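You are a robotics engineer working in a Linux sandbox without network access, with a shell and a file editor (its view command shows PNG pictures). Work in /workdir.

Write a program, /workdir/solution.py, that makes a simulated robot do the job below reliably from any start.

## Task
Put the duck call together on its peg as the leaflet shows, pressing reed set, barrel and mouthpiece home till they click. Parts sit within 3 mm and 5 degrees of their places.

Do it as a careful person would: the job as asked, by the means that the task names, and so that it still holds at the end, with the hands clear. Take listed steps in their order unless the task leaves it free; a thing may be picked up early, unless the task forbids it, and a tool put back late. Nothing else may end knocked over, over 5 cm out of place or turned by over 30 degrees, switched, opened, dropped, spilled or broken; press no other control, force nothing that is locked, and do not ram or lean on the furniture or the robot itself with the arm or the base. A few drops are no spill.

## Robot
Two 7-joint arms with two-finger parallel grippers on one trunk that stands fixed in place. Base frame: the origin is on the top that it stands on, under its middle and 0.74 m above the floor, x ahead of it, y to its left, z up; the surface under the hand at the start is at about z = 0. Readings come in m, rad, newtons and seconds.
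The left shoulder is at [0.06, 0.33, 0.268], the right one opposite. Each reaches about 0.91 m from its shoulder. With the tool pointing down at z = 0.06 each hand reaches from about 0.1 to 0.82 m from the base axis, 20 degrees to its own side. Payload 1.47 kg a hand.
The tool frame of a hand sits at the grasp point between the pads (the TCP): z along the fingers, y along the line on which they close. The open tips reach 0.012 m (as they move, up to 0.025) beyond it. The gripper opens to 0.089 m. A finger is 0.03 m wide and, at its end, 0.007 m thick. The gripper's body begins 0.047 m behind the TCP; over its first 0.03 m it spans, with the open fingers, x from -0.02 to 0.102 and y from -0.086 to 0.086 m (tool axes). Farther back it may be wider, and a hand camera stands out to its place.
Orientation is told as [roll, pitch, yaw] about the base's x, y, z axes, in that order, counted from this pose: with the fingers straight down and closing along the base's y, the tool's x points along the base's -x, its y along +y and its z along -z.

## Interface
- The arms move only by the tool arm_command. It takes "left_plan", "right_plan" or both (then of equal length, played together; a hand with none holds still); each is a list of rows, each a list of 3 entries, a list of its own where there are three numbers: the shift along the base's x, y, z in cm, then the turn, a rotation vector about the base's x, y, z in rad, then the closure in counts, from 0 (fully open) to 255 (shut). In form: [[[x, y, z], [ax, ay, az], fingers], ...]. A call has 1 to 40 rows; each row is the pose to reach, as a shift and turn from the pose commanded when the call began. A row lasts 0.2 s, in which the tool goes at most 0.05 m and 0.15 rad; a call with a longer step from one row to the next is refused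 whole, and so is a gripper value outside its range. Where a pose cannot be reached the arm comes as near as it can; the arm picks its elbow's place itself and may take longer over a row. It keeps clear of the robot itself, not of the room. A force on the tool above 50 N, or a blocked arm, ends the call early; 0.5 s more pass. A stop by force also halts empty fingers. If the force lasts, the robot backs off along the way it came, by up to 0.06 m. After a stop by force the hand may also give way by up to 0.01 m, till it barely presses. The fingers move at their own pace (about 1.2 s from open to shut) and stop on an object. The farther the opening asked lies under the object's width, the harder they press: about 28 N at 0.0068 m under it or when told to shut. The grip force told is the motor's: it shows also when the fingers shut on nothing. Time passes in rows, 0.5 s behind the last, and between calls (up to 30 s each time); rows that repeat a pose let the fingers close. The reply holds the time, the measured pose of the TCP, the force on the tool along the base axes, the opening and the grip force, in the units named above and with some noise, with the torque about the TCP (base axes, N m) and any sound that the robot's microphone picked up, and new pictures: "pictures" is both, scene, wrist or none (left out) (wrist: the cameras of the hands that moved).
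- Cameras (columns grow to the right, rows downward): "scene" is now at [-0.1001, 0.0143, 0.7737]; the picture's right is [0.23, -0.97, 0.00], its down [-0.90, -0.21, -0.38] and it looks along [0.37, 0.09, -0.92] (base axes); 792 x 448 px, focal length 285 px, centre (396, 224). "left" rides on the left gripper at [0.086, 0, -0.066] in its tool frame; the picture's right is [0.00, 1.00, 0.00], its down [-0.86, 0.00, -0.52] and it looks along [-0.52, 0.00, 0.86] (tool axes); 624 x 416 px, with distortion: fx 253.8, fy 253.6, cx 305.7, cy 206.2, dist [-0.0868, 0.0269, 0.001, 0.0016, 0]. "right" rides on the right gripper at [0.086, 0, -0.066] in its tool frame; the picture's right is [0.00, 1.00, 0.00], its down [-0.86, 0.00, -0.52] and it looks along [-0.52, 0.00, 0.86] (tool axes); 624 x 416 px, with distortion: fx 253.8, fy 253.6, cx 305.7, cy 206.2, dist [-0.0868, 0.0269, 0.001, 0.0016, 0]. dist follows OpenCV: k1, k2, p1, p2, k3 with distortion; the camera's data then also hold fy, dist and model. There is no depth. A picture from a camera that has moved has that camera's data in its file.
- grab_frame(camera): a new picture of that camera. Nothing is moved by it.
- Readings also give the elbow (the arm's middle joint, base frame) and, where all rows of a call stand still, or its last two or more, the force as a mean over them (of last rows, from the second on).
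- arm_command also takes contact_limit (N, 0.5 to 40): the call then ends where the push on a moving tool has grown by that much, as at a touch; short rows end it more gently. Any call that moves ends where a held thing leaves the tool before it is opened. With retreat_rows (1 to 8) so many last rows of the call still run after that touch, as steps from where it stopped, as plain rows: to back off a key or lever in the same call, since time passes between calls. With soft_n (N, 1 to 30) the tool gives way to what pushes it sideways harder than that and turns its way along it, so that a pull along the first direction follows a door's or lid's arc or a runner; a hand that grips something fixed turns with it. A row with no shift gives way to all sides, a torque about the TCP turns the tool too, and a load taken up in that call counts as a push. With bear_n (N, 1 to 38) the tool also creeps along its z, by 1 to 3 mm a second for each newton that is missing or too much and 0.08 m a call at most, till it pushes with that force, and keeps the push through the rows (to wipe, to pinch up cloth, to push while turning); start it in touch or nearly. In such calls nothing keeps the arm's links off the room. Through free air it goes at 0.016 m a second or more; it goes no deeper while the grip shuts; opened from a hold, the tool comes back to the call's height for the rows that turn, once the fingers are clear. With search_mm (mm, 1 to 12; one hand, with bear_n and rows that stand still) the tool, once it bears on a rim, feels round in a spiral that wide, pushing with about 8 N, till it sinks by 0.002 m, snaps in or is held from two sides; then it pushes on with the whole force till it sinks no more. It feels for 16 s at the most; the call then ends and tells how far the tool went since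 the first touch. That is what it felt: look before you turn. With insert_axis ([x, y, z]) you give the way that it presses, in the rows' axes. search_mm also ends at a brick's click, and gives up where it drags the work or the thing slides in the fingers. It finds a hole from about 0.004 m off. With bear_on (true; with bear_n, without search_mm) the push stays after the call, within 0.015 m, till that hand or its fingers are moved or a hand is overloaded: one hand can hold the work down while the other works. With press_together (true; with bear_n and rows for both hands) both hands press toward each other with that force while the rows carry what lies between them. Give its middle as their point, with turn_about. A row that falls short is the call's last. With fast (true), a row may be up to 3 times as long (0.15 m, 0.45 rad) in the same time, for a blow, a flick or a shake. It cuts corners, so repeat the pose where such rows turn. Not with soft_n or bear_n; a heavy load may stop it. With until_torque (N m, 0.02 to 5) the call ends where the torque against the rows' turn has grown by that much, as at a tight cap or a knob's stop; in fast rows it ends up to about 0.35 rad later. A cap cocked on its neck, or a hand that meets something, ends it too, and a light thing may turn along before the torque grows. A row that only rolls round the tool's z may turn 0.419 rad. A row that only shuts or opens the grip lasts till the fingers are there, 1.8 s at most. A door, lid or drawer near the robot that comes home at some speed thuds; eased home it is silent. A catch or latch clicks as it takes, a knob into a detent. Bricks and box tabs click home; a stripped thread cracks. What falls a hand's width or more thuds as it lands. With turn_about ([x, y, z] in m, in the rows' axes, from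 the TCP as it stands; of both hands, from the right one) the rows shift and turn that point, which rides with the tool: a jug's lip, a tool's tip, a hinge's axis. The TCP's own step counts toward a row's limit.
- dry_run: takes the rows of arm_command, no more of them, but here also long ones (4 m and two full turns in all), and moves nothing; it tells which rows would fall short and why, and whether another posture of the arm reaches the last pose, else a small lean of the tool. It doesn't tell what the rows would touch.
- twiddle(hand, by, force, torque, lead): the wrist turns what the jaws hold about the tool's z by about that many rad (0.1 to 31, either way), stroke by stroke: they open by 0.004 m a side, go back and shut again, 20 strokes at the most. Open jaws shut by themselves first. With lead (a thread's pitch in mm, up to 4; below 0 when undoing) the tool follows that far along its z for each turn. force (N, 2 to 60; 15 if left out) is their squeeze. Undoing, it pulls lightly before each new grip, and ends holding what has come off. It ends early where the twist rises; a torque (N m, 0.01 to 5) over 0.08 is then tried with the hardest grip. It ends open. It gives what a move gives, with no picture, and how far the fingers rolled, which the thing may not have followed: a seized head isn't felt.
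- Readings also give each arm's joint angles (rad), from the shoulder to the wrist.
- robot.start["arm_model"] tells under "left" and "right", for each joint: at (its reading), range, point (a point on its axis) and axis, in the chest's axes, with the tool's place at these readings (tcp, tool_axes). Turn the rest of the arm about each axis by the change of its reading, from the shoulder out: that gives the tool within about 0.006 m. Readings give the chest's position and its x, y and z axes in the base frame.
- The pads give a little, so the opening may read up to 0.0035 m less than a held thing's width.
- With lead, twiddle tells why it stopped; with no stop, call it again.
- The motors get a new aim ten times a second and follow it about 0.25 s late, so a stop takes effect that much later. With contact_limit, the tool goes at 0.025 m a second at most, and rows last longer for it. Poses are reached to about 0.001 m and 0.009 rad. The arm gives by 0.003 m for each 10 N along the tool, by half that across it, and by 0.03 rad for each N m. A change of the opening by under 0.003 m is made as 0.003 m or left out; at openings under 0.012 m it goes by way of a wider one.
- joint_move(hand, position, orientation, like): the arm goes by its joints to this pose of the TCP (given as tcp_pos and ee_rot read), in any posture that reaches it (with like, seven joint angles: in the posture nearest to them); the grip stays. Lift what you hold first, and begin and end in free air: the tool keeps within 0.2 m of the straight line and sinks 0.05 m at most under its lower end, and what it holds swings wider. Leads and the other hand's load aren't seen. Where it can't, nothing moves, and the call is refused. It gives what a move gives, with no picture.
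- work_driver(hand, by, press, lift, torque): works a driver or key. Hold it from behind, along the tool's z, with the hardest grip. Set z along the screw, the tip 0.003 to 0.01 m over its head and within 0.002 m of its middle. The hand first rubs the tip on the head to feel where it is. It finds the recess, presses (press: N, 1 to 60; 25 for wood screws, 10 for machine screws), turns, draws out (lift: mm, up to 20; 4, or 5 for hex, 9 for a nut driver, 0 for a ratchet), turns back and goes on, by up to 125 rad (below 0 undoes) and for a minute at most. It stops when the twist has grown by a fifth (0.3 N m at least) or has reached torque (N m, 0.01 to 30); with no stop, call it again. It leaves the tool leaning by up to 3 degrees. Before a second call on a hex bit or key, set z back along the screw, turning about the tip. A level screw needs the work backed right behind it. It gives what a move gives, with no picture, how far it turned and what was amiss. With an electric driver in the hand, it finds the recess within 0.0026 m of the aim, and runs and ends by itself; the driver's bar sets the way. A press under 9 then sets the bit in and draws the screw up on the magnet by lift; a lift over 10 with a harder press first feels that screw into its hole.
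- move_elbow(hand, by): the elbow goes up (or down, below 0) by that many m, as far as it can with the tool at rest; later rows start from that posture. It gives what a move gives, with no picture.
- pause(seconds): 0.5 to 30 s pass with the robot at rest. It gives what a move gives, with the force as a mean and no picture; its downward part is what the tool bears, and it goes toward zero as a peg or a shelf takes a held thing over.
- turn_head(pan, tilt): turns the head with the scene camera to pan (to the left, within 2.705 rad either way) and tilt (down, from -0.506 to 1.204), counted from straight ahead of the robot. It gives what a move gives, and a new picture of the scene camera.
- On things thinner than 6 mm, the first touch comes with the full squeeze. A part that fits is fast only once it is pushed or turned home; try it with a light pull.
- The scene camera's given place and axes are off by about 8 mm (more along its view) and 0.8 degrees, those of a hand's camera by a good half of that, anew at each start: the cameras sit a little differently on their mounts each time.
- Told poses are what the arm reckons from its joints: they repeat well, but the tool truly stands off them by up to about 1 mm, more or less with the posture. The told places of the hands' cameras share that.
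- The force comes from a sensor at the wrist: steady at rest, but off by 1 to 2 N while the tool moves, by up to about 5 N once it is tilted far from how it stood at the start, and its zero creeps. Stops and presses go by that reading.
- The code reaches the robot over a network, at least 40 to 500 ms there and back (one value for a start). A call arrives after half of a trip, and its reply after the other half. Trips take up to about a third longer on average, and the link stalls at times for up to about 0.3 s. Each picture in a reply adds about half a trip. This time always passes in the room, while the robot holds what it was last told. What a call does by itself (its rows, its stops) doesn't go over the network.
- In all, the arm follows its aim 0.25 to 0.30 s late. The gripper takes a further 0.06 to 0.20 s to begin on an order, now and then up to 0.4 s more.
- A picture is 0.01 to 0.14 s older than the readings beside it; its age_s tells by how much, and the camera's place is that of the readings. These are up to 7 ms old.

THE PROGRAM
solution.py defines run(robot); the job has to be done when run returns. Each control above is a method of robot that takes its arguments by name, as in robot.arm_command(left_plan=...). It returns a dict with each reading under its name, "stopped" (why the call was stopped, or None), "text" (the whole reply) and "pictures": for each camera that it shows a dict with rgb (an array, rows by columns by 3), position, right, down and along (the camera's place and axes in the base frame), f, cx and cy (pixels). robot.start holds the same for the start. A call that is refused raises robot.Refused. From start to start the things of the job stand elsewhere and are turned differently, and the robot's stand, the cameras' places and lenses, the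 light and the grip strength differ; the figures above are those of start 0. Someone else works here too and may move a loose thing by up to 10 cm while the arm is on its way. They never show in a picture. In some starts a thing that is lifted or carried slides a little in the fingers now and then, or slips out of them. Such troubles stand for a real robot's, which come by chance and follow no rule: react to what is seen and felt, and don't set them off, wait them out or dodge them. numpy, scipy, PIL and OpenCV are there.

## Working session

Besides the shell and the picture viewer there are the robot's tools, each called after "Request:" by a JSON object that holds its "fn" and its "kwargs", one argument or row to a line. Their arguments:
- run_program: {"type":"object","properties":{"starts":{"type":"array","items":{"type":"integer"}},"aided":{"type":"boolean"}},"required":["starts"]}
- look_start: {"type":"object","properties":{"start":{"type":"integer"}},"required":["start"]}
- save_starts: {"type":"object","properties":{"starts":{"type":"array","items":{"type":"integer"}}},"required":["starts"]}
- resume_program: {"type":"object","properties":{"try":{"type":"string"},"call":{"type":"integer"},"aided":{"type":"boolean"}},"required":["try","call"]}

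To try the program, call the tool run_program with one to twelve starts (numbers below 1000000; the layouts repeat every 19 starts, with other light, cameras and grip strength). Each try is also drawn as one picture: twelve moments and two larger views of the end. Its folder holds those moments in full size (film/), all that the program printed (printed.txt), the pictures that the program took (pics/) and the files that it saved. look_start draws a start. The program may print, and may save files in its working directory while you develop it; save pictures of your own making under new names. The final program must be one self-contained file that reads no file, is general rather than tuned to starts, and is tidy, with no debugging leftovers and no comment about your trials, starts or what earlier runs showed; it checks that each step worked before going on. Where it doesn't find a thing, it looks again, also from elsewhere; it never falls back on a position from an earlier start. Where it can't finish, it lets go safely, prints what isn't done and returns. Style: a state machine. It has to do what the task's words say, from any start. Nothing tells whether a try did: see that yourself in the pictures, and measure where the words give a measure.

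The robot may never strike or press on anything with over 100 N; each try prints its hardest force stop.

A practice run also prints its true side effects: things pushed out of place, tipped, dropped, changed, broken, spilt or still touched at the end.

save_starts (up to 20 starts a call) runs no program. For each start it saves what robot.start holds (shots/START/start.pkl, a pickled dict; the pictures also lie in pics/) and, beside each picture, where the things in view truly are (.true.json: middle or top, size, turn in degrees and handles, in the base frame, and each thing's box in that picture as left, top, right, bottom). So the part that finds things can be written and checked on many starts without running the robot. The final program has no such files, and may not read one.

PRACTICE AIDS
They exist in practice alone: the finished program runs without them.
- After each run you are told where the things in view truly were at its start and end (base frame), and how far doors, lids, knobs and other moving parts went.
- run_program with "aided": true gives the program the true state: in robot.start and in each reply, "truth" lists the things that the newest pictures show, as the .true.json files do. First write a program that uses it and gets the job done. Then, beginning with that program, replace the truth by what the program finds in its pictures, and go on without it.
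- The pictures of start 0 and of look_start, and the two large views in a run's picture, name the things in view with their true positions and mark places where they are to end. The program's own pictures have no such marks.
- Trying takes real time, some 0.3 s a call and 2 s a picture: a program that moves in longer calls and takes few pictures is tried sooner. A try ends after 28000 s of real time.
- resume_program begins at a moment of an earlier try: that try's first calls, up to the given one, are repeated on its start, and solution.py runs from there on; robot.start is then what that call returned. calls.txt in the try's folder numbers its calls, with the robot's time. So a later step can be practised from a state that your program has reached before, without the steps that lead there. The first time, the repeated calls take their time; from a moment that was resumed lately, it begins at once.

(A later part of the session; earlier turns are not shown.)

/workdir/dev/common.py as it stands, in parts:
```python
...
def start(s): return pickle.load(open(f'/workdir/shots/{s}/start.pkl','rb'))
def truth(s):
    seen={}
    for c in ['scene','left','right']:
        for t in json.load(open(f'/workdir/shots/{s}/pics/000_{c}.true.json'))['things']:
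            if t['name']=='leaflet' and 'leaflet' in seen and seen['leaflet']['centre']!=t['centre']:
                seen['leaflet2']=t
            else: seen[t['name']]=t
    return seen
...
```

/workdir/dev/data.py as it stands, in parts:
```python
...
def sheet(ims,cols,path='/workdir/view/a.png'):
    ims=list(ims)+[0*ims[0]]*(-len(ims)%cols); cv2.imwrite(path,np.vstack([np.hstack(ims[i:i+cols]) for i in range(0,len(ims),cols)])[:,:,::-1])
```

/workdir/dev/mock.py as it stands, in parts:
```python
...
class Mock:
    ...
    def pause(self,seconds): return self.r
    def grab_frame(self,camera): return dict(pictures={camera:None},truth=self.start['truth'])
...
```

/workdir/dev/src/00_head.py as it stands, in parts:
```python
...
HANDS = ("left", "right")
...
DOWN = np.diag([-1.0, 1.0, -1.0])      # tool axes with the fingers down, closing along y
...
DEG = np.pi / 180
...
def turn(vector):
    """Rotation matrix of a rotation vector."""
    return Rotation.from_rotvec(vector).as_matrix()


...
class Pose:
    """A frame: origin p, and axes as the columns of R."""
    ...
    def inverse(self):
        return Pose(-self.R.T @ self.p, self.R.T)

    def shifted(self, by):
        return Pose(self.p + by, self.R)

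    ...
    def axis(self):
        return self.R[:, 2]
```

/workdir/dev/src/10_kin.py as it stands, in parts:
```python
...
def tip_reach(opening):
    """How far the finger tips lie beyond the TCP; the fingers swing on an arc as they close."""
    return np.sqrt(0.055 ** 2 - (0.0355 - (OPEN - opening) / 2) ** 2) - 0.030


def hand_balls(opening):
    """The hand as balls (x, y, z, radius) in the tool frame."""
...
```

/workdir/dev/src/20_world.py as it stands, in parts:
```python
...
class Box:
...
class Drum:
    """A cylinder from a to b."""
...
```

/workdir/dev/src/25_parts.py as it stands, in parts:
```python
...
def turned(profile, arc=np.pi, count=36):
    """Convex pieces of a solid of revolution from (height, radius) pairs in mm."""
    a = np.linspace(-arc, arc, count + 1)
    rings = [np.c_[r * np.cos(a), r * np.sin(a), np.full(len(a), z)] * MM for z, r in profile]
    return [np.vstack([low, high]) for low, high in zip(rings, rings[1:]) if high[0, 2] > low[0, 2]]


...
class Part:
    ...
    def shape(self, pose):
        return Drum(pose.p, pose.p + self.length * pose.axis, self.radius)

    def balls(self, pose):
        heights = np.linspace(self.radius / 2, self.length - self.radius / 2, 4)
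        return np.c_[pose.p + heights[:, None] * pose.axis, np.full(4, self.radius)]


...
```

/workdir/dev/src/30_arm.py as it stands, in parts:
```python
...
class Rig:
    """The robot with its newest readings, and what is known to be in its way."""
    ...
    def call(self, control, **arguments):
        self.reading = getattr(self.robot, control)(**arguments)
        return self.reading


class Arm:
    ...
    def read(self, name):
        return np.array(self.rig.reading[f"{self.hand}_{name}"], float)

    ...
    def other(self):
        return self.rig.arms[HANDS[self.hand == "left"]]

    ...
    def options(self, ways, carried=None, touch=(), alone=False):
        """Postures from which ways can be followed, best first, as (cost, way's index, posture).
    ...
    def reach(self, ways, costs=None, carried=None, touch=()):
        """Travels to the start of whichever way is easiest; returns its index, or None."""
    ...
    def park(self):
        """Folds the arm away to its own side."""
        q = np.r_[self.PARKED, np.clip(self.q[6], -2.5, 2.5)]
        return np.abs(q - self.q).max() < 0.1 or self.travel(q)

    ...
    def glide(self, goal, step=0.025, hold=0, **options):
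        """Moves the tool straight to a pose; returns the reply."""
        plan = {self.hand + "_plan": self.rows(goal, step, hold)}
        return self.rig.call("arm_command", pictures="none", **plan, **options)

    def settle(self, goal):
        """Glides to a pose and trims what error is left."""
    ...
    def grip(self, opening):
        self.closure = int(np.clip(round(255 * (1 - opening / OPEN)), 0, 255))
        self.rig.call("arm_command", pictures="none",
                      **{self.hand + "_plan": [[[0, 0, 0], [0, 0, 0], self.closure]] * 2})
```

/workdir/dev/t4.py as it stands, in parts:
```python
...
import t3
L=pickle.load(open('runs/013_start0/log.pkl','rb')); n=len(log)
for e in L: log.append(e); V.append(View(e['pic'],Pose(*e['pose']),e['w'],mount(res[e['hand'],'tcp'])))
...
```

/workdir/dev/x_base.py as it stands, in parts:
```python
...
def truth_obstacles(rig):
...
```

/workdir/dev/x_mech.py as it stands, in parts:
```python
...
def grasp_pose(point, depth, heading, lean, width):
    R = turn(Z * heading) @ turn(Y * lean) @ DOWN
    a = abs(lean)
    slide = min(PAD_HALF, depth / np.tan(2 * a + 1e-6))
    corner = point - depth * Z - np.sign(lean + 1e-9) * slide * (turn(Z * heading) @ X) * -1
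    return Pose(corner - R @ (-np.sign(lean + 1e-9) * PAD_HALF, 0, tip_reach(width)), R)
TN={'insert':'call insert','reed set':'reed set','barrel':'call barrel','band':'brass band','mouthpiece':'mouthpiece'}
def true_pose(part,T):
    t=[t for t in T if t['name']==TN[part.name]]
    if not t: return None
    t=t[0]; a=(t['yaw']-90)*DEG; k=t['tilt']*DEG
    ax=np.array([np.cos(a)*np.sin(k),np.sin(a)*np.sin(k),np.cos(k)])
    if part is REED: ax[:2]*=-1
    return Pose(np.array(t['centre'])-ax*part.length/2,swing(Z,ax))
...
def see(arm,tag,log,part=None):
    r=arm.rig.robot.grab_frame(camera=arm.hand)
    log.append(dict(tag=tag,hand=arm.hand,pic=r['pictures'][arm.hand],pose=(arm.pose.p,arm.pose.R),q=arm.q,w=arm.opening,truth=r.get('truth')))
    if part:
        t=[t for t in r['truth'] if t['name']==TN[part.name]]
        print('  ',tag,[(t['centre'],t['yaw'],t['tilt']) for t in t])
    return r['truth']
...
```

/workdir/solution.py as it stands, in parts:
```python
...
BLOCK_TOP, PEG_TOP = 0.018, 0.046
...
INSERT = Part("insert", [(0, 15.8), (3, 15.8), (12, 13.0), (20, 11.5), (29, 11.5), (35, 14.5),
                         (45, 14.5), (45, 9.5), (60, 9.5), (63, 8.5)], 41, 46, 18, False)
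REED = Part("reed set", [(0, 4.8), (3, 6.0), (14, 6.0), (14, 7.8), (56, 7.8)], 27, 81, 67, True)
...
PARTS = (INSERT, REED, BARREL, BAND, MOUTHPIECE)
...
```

View /workdir/view/a.png

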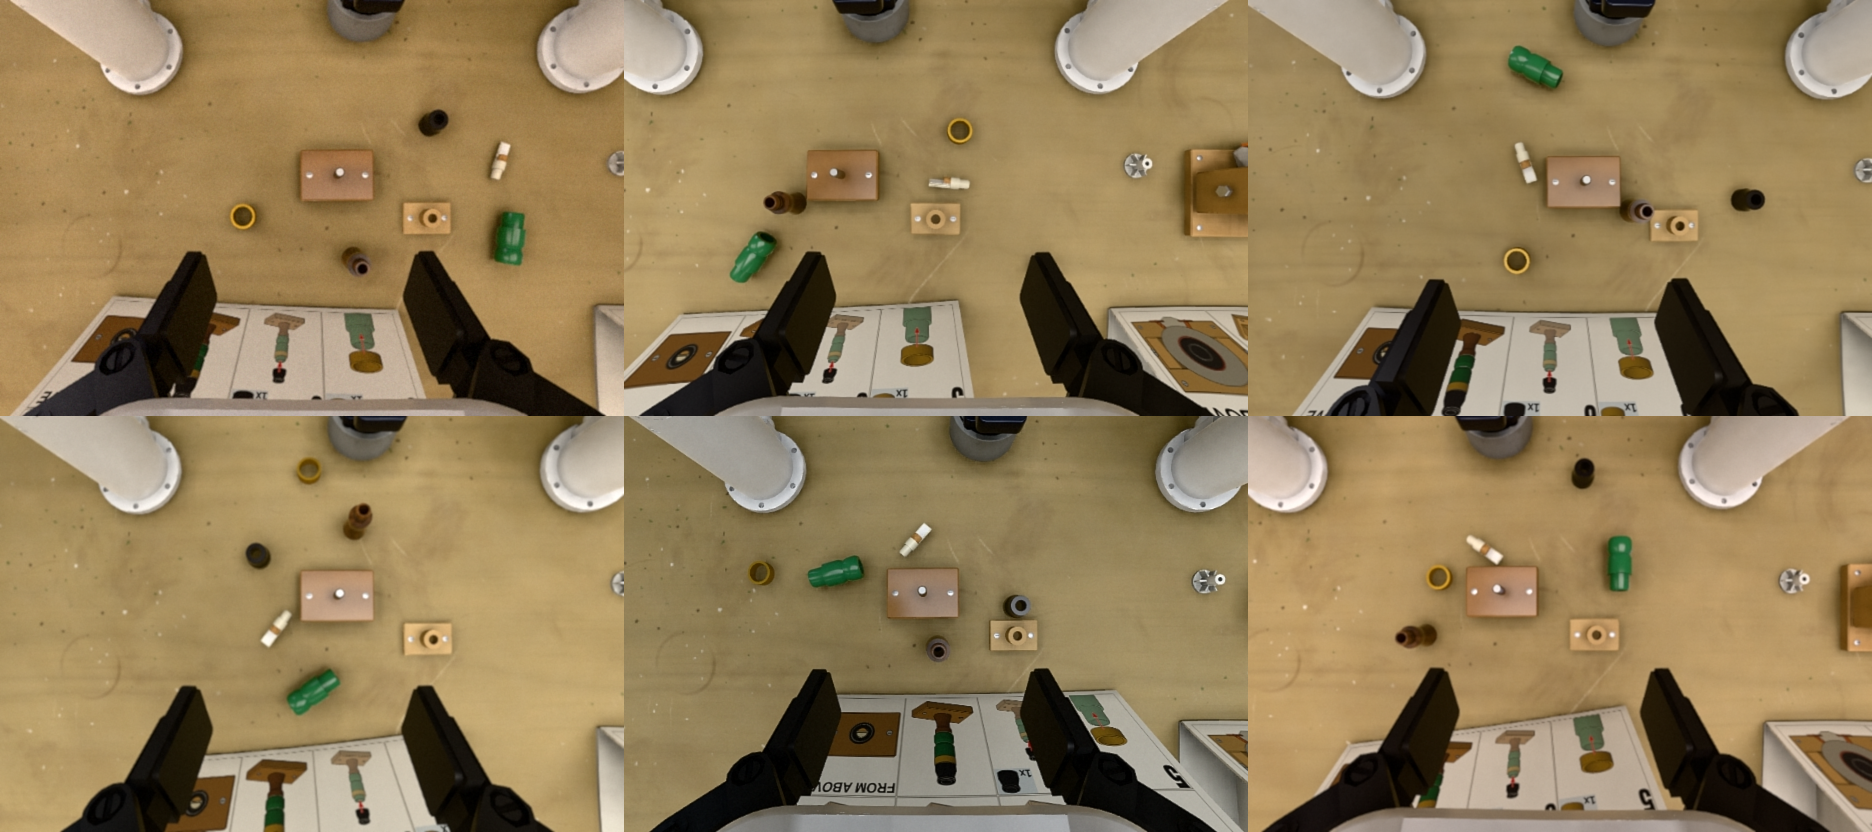

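```bash
cd /workdir; for r in 013 017 018; do echo == $r; cut -c1-260 runs/${r}_start0/printed.txt | head -70; done; ls runs/018_start0; head -50 runs/018_start0/calls.txt | cut -c1-200
```

```text
== 013
True
False
{'left': np.float64(0.22426424262543293), 'right': np.float64(2.7248489963990914)}
insert left grasp [337.5   0. ]
   hover [([0.212, -0.217, 0.032], -142.0, 0)]
   open [([0.212, -0.217, 0.032], -142.0, 0)]
   shut [([0.213, -0.217, 0.032], -142.0, 0)]
   lifted [([0.215, -0.217, 0.103], -142.0, 0)]
   w 0.0295
   place [-0.     0.004 -1.   ] [ 1.117 -0.255  0.045  2.615  0.014  0.787 -1.99 ]
   above [([0.201, 0.011, 0.081], -119.0, 0)]
   |  | stopped stopped in row 17 (left hand): the force on the tool changed by as much as was asked; the commanded pose now lies on the row's line, as far along as the tool got | F [ 0.  -0.3  0.6] w 0.0295 []
   z-seat [-0.2313 -0.3482  1.9   ]
   touch [([0.2, 0.011, 0.051], -119.0, 1)]
time_s: 38.8
left_tcp_pos: [0.1988, 0.0099, 0.079]
left_ee_rot: [0.003, 0.003, 0.003]
left_contact_force: [0.0, -0.3, 0.6]
left_wrist_torque: [0.03, 0.02, -0.01]
left_grip_width: 0.0295
left_gripper_force: 27.6
left_joint angles: [1.11, -0.122, 0.052, 2.663, 0.014, 0.604, -1.988]
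left_elbow: [0.0652, 0.314, 0.5651]
right_tcp_pos: [0.3837, -0.6639, 0.4155]
right_ee_rot: [0.0, -0.002, -1.499]
right_contact_force: [-0.1, -0.2, -0.2]
right_wrist_torque: [0.03, -0.01, 0.0]
right_grip_width: 0.0887
right_gripper_force: 0.1
right_joint angles: [0.524, -0.003, -1.321, 1.503, -0.003, 1.639, -2.442]
right_elbow: [0.0961, -0.368, 0.5611]
left joints allow a turn about the tool's z of: [1.047, -5.061]
chest position: [0.0001, -0.0, 0.2679]
chest axes: [[1.0, 0.0, 0.0], [0.0, 1.0, 0.0], [0.0, 0.0, 1.0]]
head pan, tilt: [0.234, 1.178]
stopped in row 17 (left hand): the force on the tool changed by as much as was asked; the commanded pose now lies on the row's line, as far along as the tool got ['stopped', 'text', 'time_s', 'left_tcp_pos', 'left_ee_rot', 'left_contact_force', 'left_wrist_tor
   released [([0.2, 0.011, 0.051], -119.0, 0)]
   after [([0.2, 0.011, 0.051], -119.0, 0)]
{'left': np.float64(3.452297846225719), 'right': np.float64(1.443201370233289)}
reed set right grasp [313. -15.]
   hover [([0.191, 0.151, 0.008], 43.0, 90)]
   open [([0.191, 0.151, 0.008], 43.0, 90)]
   shut [([0.191, 0.151, 0.008], 43.0, 90)]
   lifted [([0.19, 0.152, 0.058], 43.0, 90)]
   w 0.0155
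   place [-0.9052 -0.3355 -0.261 ] [ 0.522  0.81   0.38   1.555  0.358  1.97  -2.599]
   above [([0.2, 0.01, 0.113], 111.0, 0)]
   |  | stopped stopped in row 9 (right hand): the force on the tool changed by as much as was asked; the commanded pose now lies on the row's line, as far along as the tool got | F [-0.3  0.3  1.1] w 0.0155 []
   z-seat [0.1329 0.7965 7.0937]
   touch [([0.2, 0.01, 0.102], 111.0, 0)]
8   |  | stopped None | F [-0.2 -0.6  7.9] w 0.0155 []
   z-seat [0.2329 0.7965 6.5937]
12   |  | stopped None | F [-0.5  0.2 11.2] w 0.0155 []
   z-seat [0.3329 0.6965 6.3937]
16   |  | stopped None | F [-0.3 -0.6 16.5] w 0.0155 []
   z-seat [0.4329 0.8965 6.1937]
20   |  | stopped None | F [-0.5 -1.1 19.6] w 0.0155 []
   z-seat [0.5329 0.9965 6.0937]
25   |  | stopped None | F [ 0.  -2.3 24.8] w 0.0155 []
   z-seat [0.6329 1.0965 5.9937]
30   |  | stopped None | F [ 0.4 -3.8 30.6] w 0.0155 []
   z-seat [0.7329 1.2965 5.6937]
   pressed [([0.201, 0.011, 0.101], 111.0, 1)]
   released [([0.2, 0.011, 0.097], 109.0, 0)]
   after [([0.2, 0.011, 0.097], 109.0, 0)]
{'left': 99, 'right': np.float64(1.4932819067933296)}
barrel right grasp [329.   0.]
   hover [([0.224, 0.238, 0.016], -121.0, 90)]
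   open [([0.224, 0.238, 0.016], -121.0, 90)]
   shut [([0.223, 0.238, 0.016], -121.0, 90)]
== 017
0.0
   above [([0.209, 0.143, 0.008], 50.0, 90)]
   |  | stopped None | F [0.2 0.  0. ] w 0.0 []
   z-seat [-0.4  0.2 -4.9]
4   |  | stopped None | F [0.2 0.5 0.2] w 0.0 []
   z-seat [ -0.4   0.4 -18.3]
   p [([0.209, 0.143, 0.008], 50.0, 90)]
6   |  | stopped None | F [-0.3 -0.2  0.1] w 0.0 []
   z-seat [ -0.5   0.1 -38.4]
   p [([0.209, 0.143, 0.008], 50.0, 90)]
8   |  | stopped None | F [-0.2  0.1  0.1] w 0.0 []
   z-seat [ -0.4   0.5 -65.2]
   p [([0.209, 0.143, 0.008], 50.0, 90)]
10   |  | stopped None | F [-1.4 -3.6  8.4] w 0.0 []
   z-seat [ -0.7   0.5 -78.1]
   p [([0.209, 0.143, 0.008], 50.0, 90)]
12   |  | stopped None | F [-1.9 -4.5 10.9] w 0.0 []
   z-seat [ -0.7   0.5 -78.1]
   p [([0.209, 0.143, 0.008], 50.0, 90)]
16   |  | stopped None | F [-3.  -6.7 16. ] w 0.0 []
   z-seat [ -0.7   0.5 -78.1]
   p [([0.209, 0.143, 0.008], 50.0, 90)]
20   |  | stopped None | F [-3.6 -9.  20.9] w 0.0 []
   z-seat [ -0.7   0.5 -78.2]
   p [([0.209, 0.143, 0.008], 50.0, 90)]
   after [([0.209, 0.143, 0.008], 50.0, 90)]
[{'name': 'call insert', 'centre': [0.219, -0.13, 0.015], 'size': [0.034, 0.032, 0.063], 'yaw': 172.0, 'tilt': 92, 'foot_top_z': [-0.008, 0.037]}]
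== 018
True
True
{'left': np.float64(0.24703341042066718), 'right': np.float64(2.6850741049828546)}
insert left grasp [337.5   0. ]
   hover [([0.215, -0.305, 0.032], -143.0, 0)]
moved
{'left': np.float64(0.21684227587914484), 'right': np.float64(3.255372408634285)}
insert left grasp [337.5   0. ]
   hover [([0.215, -0.314, 0.032], -143.0, 0)]
moved
{'left': np.float64(0.26004517502971747), 'right': np.float64(3.268025330032649)}
insert left grasp [315.   0.]
   hover [([0.215, -0.314, 0.032], -143.0, 0)]
   lifted [([0.215, -0.314, 0.103], -144.0, 1)]
   w 0.0295
   place [-0.003  0.003 -1.   ] [ 1.11  -0.25   0.054  2.606  0.017  0.791 -1.988]
0.003   z-seat [ 2.4707  2.2536 -1.6   ]
   touch [([0.273, -0.076, 0.015], -2.0, 92)]
 -5.061] the left tool went since the first touch: [-0.0017, 0.0033, 0.0] chest position: [0.0001, -0.0, 0.2679] chest axes: [[1.0, 0.0, 0.0001], [0.0, 1.0, 0.0], [-0.0001, 0.0, 1.0]] head pan, tilt: [0.234, 1.178] 72.8
  | stopped None | F [-2.2 -2.3  7.9] w 0.0 []
   z-seat [ 0.9707  5.4536 -5.8   ]
   search [([0.273, -0.076, 0.015], -2.0, 92)]
0.002   z-seat [ 2.0707  0.9536 -1.2   ]
   touch [([0.273, -0.076, 0.015], -2.0, 92)]
0.001   z-seat [ 0.8707  0.0536 -1.9   ]
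   touch [([0.273, -0.076, 0.015], -2.0, 92)]
0   z-seat [ 0.0707  0.1536 -2.7   ]
   touch [([0.273, -0.076, 0.015], -2.0, 92)]
   released [([0.273, -0.076, 0.015], -2.0, 92)]
   after [([0.273, -0.076, 0.015], -2.0, 92)]
{'left': np.float64(3.5970413122093747), 'right': np.float64(1.0539921927806521)}
reed set right grasp [313. -15.]
   hover [([0.191, 0.151, 0.008], 43.0, 90)]
   lifted [([0.19, 0.15, 0.058], 43.0, 90)]
   w 0.0155
   place [-0.7068 -0.6583 -0.259 ] [ 0.606  1.     0.579  1.271  0.059  2.201 -2.592]
0.003   z-seat [ 2.2207  1.6309 -1.9999]
   touch [([0.202, 0.012, 0.092], 133.0, 2)]
 -1.222] the right tool went since the first touch: [0.0014, -0.0054, -0.0007] chest position: [0.0001, -0.0, 0.2679] chest axes: [[1.0, 0.0, 0.0001], [0.0, 1.0, 0.0], [-0.0001, 0.0, 1.0]] head pan, tilt: [0.234, 1.178] 172.2
  | stopped None | F [2.8 1.1 8.3] w 0.0155 []
   z-seat [  3.7207  -3.5691 -20.2999]
   search [([0.204, 0.007, 0.075], 132.0, 2)]
0.002   z-seat [ 1.3207  1.2309 -2.6999]
   touch [([0.202, 0.012, 0.093], 133.0, 2)]
0.001   z-seat [ 1.1207 -0.0691 -2.0999]
   touch [([0.201, 0.011, 0.093], 133.0, 2)]
0   z-seat [-0.6793  0.0309 -1.5999]
   touch [([0.2, 0.011, 0.094], 132.0, 2)]
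6  | stopped None | F [-0.5  0.1  0.5] w 0.0155 []
   z-seat [ -0.8793  -0.0691 -16.2999]
9  | stopped None | F [-0.2 -1.4  8.8] w 0.0155 []
   z-seat [ -0.5793   0.4309 -20.2999]
12  | stopped None | F [-0.6 -0.5 13.3] w 0.0155 []
   z-seat [ -0.3793   0.6309 -20.3999]
15  | stopped None | F [-0.8 -0.9 15.8] w 0.0155 []
   z-seat [ -0.2793   0.8309 -20.4999]
18  | stopped None | F [ 0.8 -0.5 18.2] w 0.0155 []
   z-seat [ -0.3793   0.9309 -20.5999]
   pressed [([0.2, 0.011, 0.075], 133.0, 3)]
   released [([0.199, 0.01, 0.075], 133.0, 0)]
   after [([0.199, 0.01, 0.075], 133.0, 0)]
{'left': 99, 'right': np.float64(1.525883753358289)}
barrel right grasp [329.   0.]
   hover [([0.224, 0.238, 0.016], -121.0, 90)]
   lifted [([0.225, 0.237, 0.066], -121.0, 90)]
   w 0.0335
   place [-0.1498 -0.9887 -0.002 ] [ 1.737  1.232 -0.805  1.045 -0.021  2.553  2.375]
0.003   z-seat [2.3914 2.033  9.2443]
   touch [([0.202, 0.012, 0.109], -8.0, 0)]
 -6.283] the right tool went since the first touch: [-0.0006, -0.0013, -0.0537] chest position: [0.0001, -0.0, 0.2679] chest axes: [[1.0, 0.0, 0.0], [0.0, 1.0, 0.0], [0.0, 0.0, 1.0]] head pan, tilt: [0.234, 1.178] stopped in row 3 (right hand): it sank and bea
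calls.txt
film
film.png
log.pkl
pics
printed.txt
solution.py
1 2.2 s joint_move
2 4.5 s joint_move
3 7.3 s joint_move
4 9.3 s joint_move
5 13.0 s arm_command
6 16.0 s joint_move
7 17.8 s joint_move
8 18.8 s joint_move
9 19.0 s dry_run
10 19.2 s grab_frame
11 21.5 s arm_command
12 23.7 s joint_move
13 23.9 s dry_run
14 24.1 s grab_frame
15 26.4 s arm_command
16 28.5 s joint_move
17 28.7 s dry_run
18 28.9 s grab_frame
19 30.6 s arm_command
20 31.7 s arm_command
21 32.8 s arm_command
22 33.1 s grab_frame
23 34.9 s arm_command
24 35.1 s grab_frame
25 37.3 s arm_command
26 37.5 s grab_frame
27 40.3 s joint_move
28 42.1 s joint_move
29 43.4 s joint_move
30 43.6 s dry_run
31 44.8 s arm_command
32 45.9 s arm_command
33 47.8 s arm_command
34 55.1 s arm_command
35 55.3 s grab_frame
36 72.8 s arm_command
37 73.0 s grab_frame
38 76.4 s arm_command
39 77.5 s arm_command
40 78.7 s arm_command
41 79.8 s arm_command
42 87.1 s arm_command
43 87.3 s grab_frame
44 90.4 s arm_command
45 91.5 s arm_command
46 92.6 s arm_command
47 93.8 s arm_command
48 101.3 s arm_command
49 101.5 s grab_frame
50 104.5 s arm_command
```

```bash
cd /workdir; cat > dev/x_reed.py <<'E'

def fetch(rig,part,poses,log):
    robot=rig.robot
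    for attempt in range(4):
        pose=poses[part]; lying=abs(pose.axis[2])<0.5
        point=pose((0,0,part.hold)); depth=min(point[2]-0.002,0.014 if lying else 0.0065)
        if lying: h=np.arctan2(pose.axis[1],pose.axis[0]); C=[(h,l*DEG,(45-l)/30) for l in (45,35,25,15,0)]+[(h+np.pi,-l*DEG,(45-l)/30) for l in (25,15,0)]
        else: C=[(h,l*DEG,abs(l)/10) for h in np.arange(0,6.28,np.pi/8) for l in (0,12,24,36,-12,-24)]
        G=[grasp_pose(point,depth,h,l,part.width) for h,l,c in C]
        wide=part.width+0.024
        ways=[[g.shifted(Z*(0.05+(0 if lying else part.length-part.hold))),g] for g in G]; best={}
        for h in HANDS: best[h]=min([c+C[i][2] for c,i,q in rig.arms[h].options(ways,hand_balls(wide),('table',part.name),True)],default=99)
        arm=rig.arms[min(best,key=best.get)]; arm.other.park(); arm.grip(wide)
        i=arm.reach(ways,[c[2] for c in C],touch=('table',part.name))
        print(part.name,arm.hand,'grasp',np.array(C[i][:2])/DEG)
        hover=arm.pose; robot.pause(seconds=2)
        now=true_pose(part,see(arm,'hover',log))
        if now is None: now=true_pose(part,robot.grab_frame(camera='scene')['truth'])
        if np.linalg.norm(now.p-pose.p)>0.003:
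            poses[part]=now; rig.obstacles[part.name]=[part.shape(now)]; print('moved'); continue
        arm.settle(G[i]); see(arm,'open',log); arm.grip(0); held=arm.pose.inverse()@pose; see(arm,'shut',log)
        del rig.obstacles[part.name]; arm.load=part.balls(held)
        arm.glide(hover); see(arm,'lifted',log)
        return arm,held,wide
def bear(arm,F,n=8):
    r=arm.rig.call('arm_command',pictures='none',**{arm.hand+'_plan':[[[0,0,0],[0,0,0],arm.closure]]*n},bear_n=F,insert_axis=[0,0,-1])
    print('  bear',F,arm.read('contact_force'),'z',arm.pose.p[2],r.get('heard'),r['stopped']); return r
def work(robot,log):
    REED.hold=0.034
    rig=Rig(robot); truth_obstacles(rig); T=robot.start['truth']
    peg=(np.array([t['centre'] for t in T if t['name']=='pump cover'][0])+(-0.02,-0.6,0))*(1,1,0); print('peg',peg)
    for k in [k for k in rig.obstacles if k[0]=='o']:
        if T[int(k[1:])]['name'] in TN.values(): del rig.obstacles[k]
    rig.obstacles['mid']=[Box(Pose(peg),(-0.036,-0.051,0),(0.036,0.051,0.018)),Drum(peg+(0.06,0.13,0),peg+(0.06,0.13,0.02),0.03)]
    rig.obstacles['stack']=[Drum(peg,peg+PEG_TOP*Z,0.006)]
    for h in HANDS: rig.arms[h].park()
    T=robot.grab_frame(camera='scene')['truth']+T
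    poses={p:true_pose(p,T) for p in PARTS}
    for p in PARTS:
        if poses[p]: rig.obstacles[p.name]=[p.shape(poses[p])]
    mode=int(1e4*robot.start['left_tcp_pos'][0])%2; print('mode',mode)
    for part in PARTS[:2]:
        arm,held,wide=fetch(rig,part,poses,log)
        S=[Pose(peg+Z*part.seat,turn(Z*a))@held.inverse() for a in np.arange(0,6.28,np.pi/8)]
        i=arm.reach([[s.shifted(Z*(part.clear-part.seat+0.025)),s] for s in S],touch=('stack','mid'))
        arm.settle(S[i].shifted(Z*(part.clear-part.seat+0.003))); see(arm,'above',log,part)
        if arm.opening<0.005: print('dropped'); return
        arm.glide(S[i].shifted(-0.002*Z),step=0.002,contact_limit=3); print('   z-seat',(arm.pose.p-S[i].p)*1e3); see(arm,'touch',log,part)
        if part is REED and mode:
            for F in (6,9,12,15,18,22):
                if bear(arm,F).get('heard'): break
            see(arm,'pressed',log,part); arm.glide(arm.pose,hold=1)
        arm.grip(wide); arm.load=np.zeros((0,4)); see(arm,'released',log,part)
        arm.glide(arm.pose.shifted(Z*(part.length-part.hold+0.04))); see(arm,'after',log,part)
        rig.obstacles['stack'].append(part.shape(Pose(peg+Z*part.seat)))
    arm.grip(0)
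    P=[Pose(peg+Z*(0.125+tip_reach(0)),turn(Z*a)@DOWN) for a in np.arange(0,6.28,np.pi/8)]
    i=arm.reach([[p.shifted(0.03*Z),p] for p in P],touch=('stack',)); see(arm,'pressover',log,REED)
    arm.glide(P[i].shifted(-0.006*Z),step=0.003,contact_limit=3); print('tip z',arm.pose.p[2]-tip_reach(0))
    for F in (8,12,16,20,25,30):
        if bear(arm,F).get('heard'): break
    arm.glide(P[i].shifted(0.03*Z)); see(arm,'tippressed',log,REED)
    arm.grip(0.04); G=Pose(peg+Z*(0.098+tip_reach(0.015)),P[i].R); arm.settle(G); arm.grip(0); print('w',arm.opening); see(arm,'regrip',log,REED); see(arm,'regrip',log,INSERT)
    r=arm.glide(G.turned(Z*0.6,G.p),until_torque=0.3); print(r['stopped'],arm.read('wrist_torque')); see(arm,'turned',log,REED); see(arm,'turned',log,INSERT)
    arm.glide(arm.pose.shifted(0.008*Z)); see(arm,'pulled',log,REED); see(arm,'pulled',log,INSERT); arm.glide(arm.pose.shifted(-0.008*Z),contact_limit=4)
    arm.grip(0.04); arm.glide(arm.pose.shifted(0.06*Z)); see(arm,'end',log,REED)
E
sh dev/build.sh dev/x_base.py dev/x_mech.py dev/x_reed.py; cat dev/build.sh; python - <<'E'
import sys; sys.path.insert(0,'/workdir/dev')
import common
for s in range(19):
    T=common.truth(s); print(s,int(1e4*common.start(s)['left_tcp_pos'][0])%2,T.get('pump cover',{}).get('centre'),end=' | ')
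E
```

```text
#!/bin/bash
# build.sh [extra test file]: concatenates the sources (and a test driver) into solution.py
cd /workdir; cat dev/src/*.py $@ > solution.py; python3 -m py_compile solution.py
0 0 [0.22, 0.61, 0.139] | 1 1 [0.27, 0.56, 0.139] | 2 1 [0.27, 0.56, 0.139] | 3 0 None | 4 1 None | 5 1 None | 6 0 [0.22, 0.61, 0.139] | 7 1 None | 8 1 None | 9 1 None | 10 0 None | 11 1 None | 12 0 None | 13 1 [0.27, 0.76, 0.139] | 14 0 [0.27, 0.51, 0.139] | 15 1 None | 16 1 [0.27, 0.66, 0.139] | 17 0 None | 18 1 [0.27, 0.66, 0.139] | 
```

Request:
{"fn": "run_program", "kwargs": {
  "starts": [1,6,14,18],
  "aided": true
}}

```text
start 1: the program ran to its end; ended at 84 s after 54 calls; force stops 0; side effects: none; picture: runs/019_start1/film.png
truly, at the start (base frame, m): call insert middle [0.367, -0.016, 0.032], turned -129.0 degrees; brass band middle [0.306, -0.171, 0.006], turned 126.0 degrees; reed set middle [0.228, 0.2, 0.008], turned 70.0 degrees; call barrel middle [0.339, 0.207, 0.016], turned -98.0 degrees; mouthpiece middle [0.175, 0.098, 0.014], turned -151.0 degrees; leaflet middle [0.53, -0.167, 0.133], turned -92.0 degrees; pump cover middle [0.27, 0.56, 0.139], turned -90.0 degrees; leaflet middle [0.539, 0.56, 0.133], turned -90.0 degrees; new impeller middle [0.23, 0.39, 0.012], turned -90.0 degrees
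truly, at the end (base frame, m): call insert middle [0.25, -0.04, 0.051], turned -129.0 degrees; brass band middle [0.306, -0.171, 0.006], turned 126.0 degrees; reed set middle [0.22, 0.251, 0.008], turned 71.0 degrees; call barrel middle [0.339, 0.207, 0.016], turned -98.0 degrees; mouthpiece middle [0.175, 0.098, 0.014], turned -151.0 degrees; pump cover middle [0.27, 0.56, 0.139], turned -90.0 degrees; leaflet middle [0.53, -0.167, 0.133], turned -92.0 degrees; scrap tray middle [0.32, 0.76, 0.011], turned -90.0 degrees; leaflet middle [0.539, 0.56, 0.133], turned -90.0 degrees; new impeller middle [0.23, 0.39, 0.012], turned -90.0 degrees
peg [ 0.25 -0.04  0.  ]
mode 1
insert left grasp [0. 0.]
   above [([0.25, -0.039, 0.081], -130.0, 0)]
   z-seat [-0.2 -0.6  1.3]
   touch [([0.25, -0.04, 0.051], -129.0, 0)]
   released [([0.25, -0.04, 0.051], -129.0, 0)]
   after [([0.25, -0.04, 0.051], -129.0, 0)]
reed set right grasp [340. -15.]
   above [([0.22, 0.251, 0.008], 71.0, 90)]
dropped

start 6: the program crashed; ended at 62 s after 46 calls; force stops 0; side effects: call reed is still touched; picture: runs/019_start6/film.png
truly, at the start (base frame, m): call insert middle [0.161, 0.129, 0.032], turned 133.0 degrees; brass band middle [0.215, -0.111, 0.006], turned 164.0 degrees; reed set middle [0.058, 0.088, 0.008], turned 156.0 degrees; call barrel middle [0.271, 0.252, 0.016], turned -89.0 degrees; mouthpiece middle [0.118, 0.017, 0.014], turned 110.0 degrees; leaflet middle [0.458, -0.018, 0.133], turned -78.0 degrees; pump cover middle [0.22, 0.61, 0.139], turned -90.0 degrees; new impeller middle [0.18, 0.44, 0.012], turned -90.0 degrees; leaflet middle [0.489, 0.61, 0.133], turned -90.0 degrees
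truly, at the end (base frame, m): call insert middle [0.2, 0.01, 0.051], turned 108.0 degrees; brass band middle [0.215, -0.111, 0.006], turned 164.0 degrees; reed set middle [0.058, 0.089, 0.057], turned 157.0 degrees; call barrel middle [0.271, 0.252, 0.016], turned -89.0 degrees; mouthpiece middle [0.118, 0.017, 0.014], turned 110.0 degrees; pump cover middle [0.22, 0.61, 0.139], turned -90.0 degrees; leaflet middle [0.489, 0.61, 0.133], turned -90.0 degrees; scrap tray middle [0.27, 0.81, 0.011], turned -90.0 degrees; new impeller middle [0.18, 0.44, 0.012], turned -90.0 degrees; leaflet middle [0.458, -0.018, 0.133], turned -78.0 degrees
peg [0.2  0.01 0.  ]
mode 0
insert right grasp [22.5  0. ]
   above [([0.201, 0.009, 0.079], 107.0, 0)]
   z-seat [-0.0078  0.2607  1.7   ]
   touch [([0.2, 0.01, 0.051], 108.0, 0)]
   released [([0.2, 0.01, 0.051], 108.0, 0)]
   after [([0.2, 0.01, 0.051], 108.0, 0)]
reed set right grasp [-114.    0.]
Traceback (most recent call last):
  File "solution.py", line 699, in run
    try: work(robot,log)
         ~~~~^^^^^^^^^^^
  File "solution.py", line 804, in work
    arm.settle(S[i].shifted(Z*(part.clear-part.seat+0.003))); see(arm,'above',log,part)
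               ~^^^
TypeError: list indices must be integers or slices, not NoneType

start 14: the program ran to its end; ended at 97 s after 83 calls; force stops 0; side effects: none; picture: runs/019_start14/film.png
truly, at the start (base frame, m): call insert middle [0.308, 0.113, 0.032], turned 119.0 degrees; brass band middle [0.379, -0.025, 0.006], turned -174.0 degrees; reed set middle [0.201, 0.104, 0.008], turned -102.0 degrees; call barrel middle [0.236, -0.175, 0.016], turned -103.0 degrees; mouthpiece middle [0.101, 0.038, 0.014], turned 167.0 degrees; leaflet middle [0.563, -0.075, 0.133], turned -89.0 degrees; new impeller middle [0.23, 0.34, 0.012], turned -90.0 degrees; pump cover middle [0.27, 0.51, 0.139], turned -90.0 degrees; leaflet middle [0.539, 0.51, 0.133], turned -90.0 degrees
truly, at the end (base frame, m): call insert middle [0.25, -0.09, 0.051], turned 146.0 degrees; brass band middle [0.379, -0.025, 0.006], turned -174.0 degrees; reed set middle [0.25, -0.09, 0.096], turned 179.0 degrees; call barrel middle [0.236, -0.175, 0.016], turned -103.0 degrees; mouthpiece middle [0.101, 0.038, 0.014], turned 167.0 degrees; pump cover middle [0.27, 0.51, 0.139], turned -90.0 degrees; leaflet middle [0.563, -0.075, 0.133], turned -89.0 degrees; scrap tray middle [0.32, 0.71, 0.011], turned -90.0 degrees; leaflet middle [0.539, 0.51, 0.133], turned -90.0 degrees
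peg [ 0.25 -0.09  0.  ]
mode 0
insert right grasp [22.5  0. ]
   above [([0.249, -0.089, 0.08], 108.0, 0)]
   z-seat [-0.299  -0.1002 28.5   ]
   touch [([0.249, -0.089, 0.077], 108.0, 0)]
   released [([0.25, -0.09, 0.051], 111.0, 0)]
   after [([0.25, -0.09, 0.051], 111.0, 0)]
reed set right grasp [-12.  45.]
   above [([0.251, -0.09, 0.112], 146.0, 4)]
   z-seat [-0.7354 -0.5578 13.4475]
   touch [([0.251, -0.09, 0.11], 146.0, 4)]
   released [([0.25, -0.09, 0.097], 144.0, 0)]
   after [([0.25, -0.09, 0.097], 144.0, 0)]
   pressover [([0.25, -0.09, 0.097], 144.0, 0)]
tip z 0.12522486757270876
  bear 8 [-1.  -1.   7.8] z 0.1493 None None
  bear 12 [-1.8 -1.7 11.5] z 0.1493 None None
  bear 16 [-2.5 -3.1 16.3] z 0.1484 snap None
   tippressed [([0.25, -0.09, 0.096], 144.0, 0)]
w 0.0147
   regrip [([0.25, -0.09, 0.096], 144.0, 0)]
   regrip [([0.25, -0.09, 0.051], 111.0, 0)]
None [ 0.2  -0.12 -0.01]
   turned [([0.25, -0.091, 0.096], 179.0, 0)]
   turned [([0.25, -0.091, 0.051], 146.0, 0)]
   pulled [([0.25, -0.091, 0.103], 179.0, 0)]
   pulled [([0.25, -0.091, 0.058], 146.0, 0)]
   end [([0.25, -0.09, 0.096], 179.0, 0)]

start 18: the program ran to its end; ended at 131 s after 102 calls; force stops 0; side effects: none; picture: runs/019_start18/film.png
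truly, at the start (base frame, m): call insert middle [0.113, -0.012, 0.032], turned 120.0 degrees; brass band middle [0.17, -0.084, 0.006], turned 179.0 degrees; reed set middle [0.068, 0.147, 0.008], turned 30.0 degrees; call barrel middle [0.354, 0.036, 0.016], turned 57.0 degrees; mouthpiece middle [0.26, 0.228, 0.014], turned 130.0 degrees; leaflet middle [0.517, 0.051, 0.133], turned -89.0 degrees; new impeller middle [0.23, 0.49, 0.012], turned -90.0 degrees; pump cover middle [0.27, 0.66, 0.139], turned -90.0 degrees
truly, at the end (base frame, m): call insert middle [0.25, 0.06, 0.051], turned 176.0 degrees; brass band middle [0.17, -0.084, 0.006], turned 179.0 degrees; reed set middle [0.25, 0.06, 0.096], turned 68.0 degrees; call barrel middle [0.354, 0.036, 0.016], turned 57.0 degrees; mouthpiece middle [0.26, 0.228, 0.014], turned 130.0 degrees; pump cover middle [0.27, 0.66, 0.139], turned -90.0 degrees; leaflet middle [0.517, 0.051, 0.133], turned -89.0 degrees; leaflet middle [0.539, 0.66, 0.133], turned -90.0 degrees; scrap tray middle [0.32, 0.86, 0.011], turned -90.0 degrees; new impeller middle [0.23, 0.49, 0.012], turned -90.0 degrees
peg [0.25 0.06 0.  ]
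mode 1
insert left grasp [180.   0.]
   above [([0.251, 0.06, 0.08], 142.0, 0)]
   z-seat [-0.285   0.0218  1.4   ]
   touch [([0.25, 0.06, 0.051], 142.0, 0)]
   released [([0.25, 0.06, 0.051], 142.0, 0)]
   after [([0.25, 0.06, 0.051], 142.0, 0)]
reed set right grasp [300.   0.]
   above [([0.252, 0.06, 0.113], 33.0, 0)]
   z-seat [-0.3249  0.5669 -0.3497]
   touch [([0.251, 0.061, 0.097], 33.0, 0)]
  bear 6 [-1.8 -0.9  5.4] z 0.1013 None None
  bear 9 [-0.9 -2.1  8.5] z 0.1012 None None
  bear 12 [-2.  -2.6 11.5] z 0.1011 None None
  bear 15 [-1.8 -5.9 15.8] z 0.1002 snap None
   pressed [([0.25, 0.061, 0.096], 33.0, 0)]
   released [([0.25, 0.06, 0.096], 33.0, 0)]
   after [([0.25, 0.06, 0.096], 33.0, 0)]
   pressover [([0.25, 0.06, 0.096], 33.0, 0)]
tip z 0.12442486757270876
  bear 8 [-0.7 -1.6  8.6] z 0.1488 None None
  bear 12 [-1.7 -2.  12.2] z 0.1487 None None
  bear 16 [-1.9 -2.7 15.6] z 0.1488 None None
  bear 20 [-2.3 -3.1 18.9] z 0.1488 None None
  bear 25 [-2.6 -3.9 25. ] z 0.149 None None
  bear 30 [-3.6 -4.7 30.2] z 0.1492 None None
   tippressed [([0.25, 0.06, 0.096], 33.0, 0)]
w 0.0153
   regrip [([0.25, 0.059, 0.096], 33.0, 1)]
   regrip [([0.25, 0.06, 0.051], 141.0, 1)]
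None [-0.02 -0.03  0.  ]
   turned [([0.25, 0.059, 0.096], 67.0, 1)]
   turned [([0.25, 0.059, 0.051], 176.0, 1)]
   pulled [([0.25, 0.059, 0.105], 67.0, 1)]
   pulled [([0.25, 0.059, 0.059], 176.0, 1)]
   end [([0.25, 0.06, 0.096], 68.0, 0)]
```

```bash
cd /workdir/dev
cat > t11.py <<'E'
from data import *
ims=[]
for run,tags in (('013_start0',None),('019_start14',None)):
    L=pickle.load(open(f'/workdir/runs/{run}/log.pkl','rb'))
    print([e['tag'] for e in L])
    for e in L:
        if e['tag'] in(('hover','lifted','above','after') if run[:3]=='013' else ('above','pressover','end')):
            im=e['pic']['rgb'][60:416,100:520].copy(); cv2.putText(im,e['tag'],(5,20),0,0.6,(255,0,255),2); ims.append(cv2.resize(im,None,fx=0.85,fy=0.85,interpolation=cv2.INTER_AREA))
sheet(ims,4)
E
python t11.py
```

```text
['hover', 'open', 'shut', 'lifted', 'above', 'touch', 'released', 'after', 'hover', 'open', 'shut', 'lifted', 'above', 'touch', 'pressed', 'released', 'after', 'hover', 'open', 'shut', 'lifted', 'above', 'touch', 'pressed', 'released', 'after', 'hover', 'open', 'shut', 'lifted', 'above', 'touch', 'released', 'after', 'hover', 'open', 'shut', 'lifted', 'above', 'touch', 'pressed', 'released', 'after']
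['hover', 'open', 'shut', 'lifted', 'above', 'touch', 'released', 'after', 'hover', 'open', 'shut', 'lifted', 'above', 'touch', 'released', 'after', 'pressover', 'tippressed', 'regrip', 'regrip', 'turned', 'turned', 'pulled', 'pulled', 'end']
```

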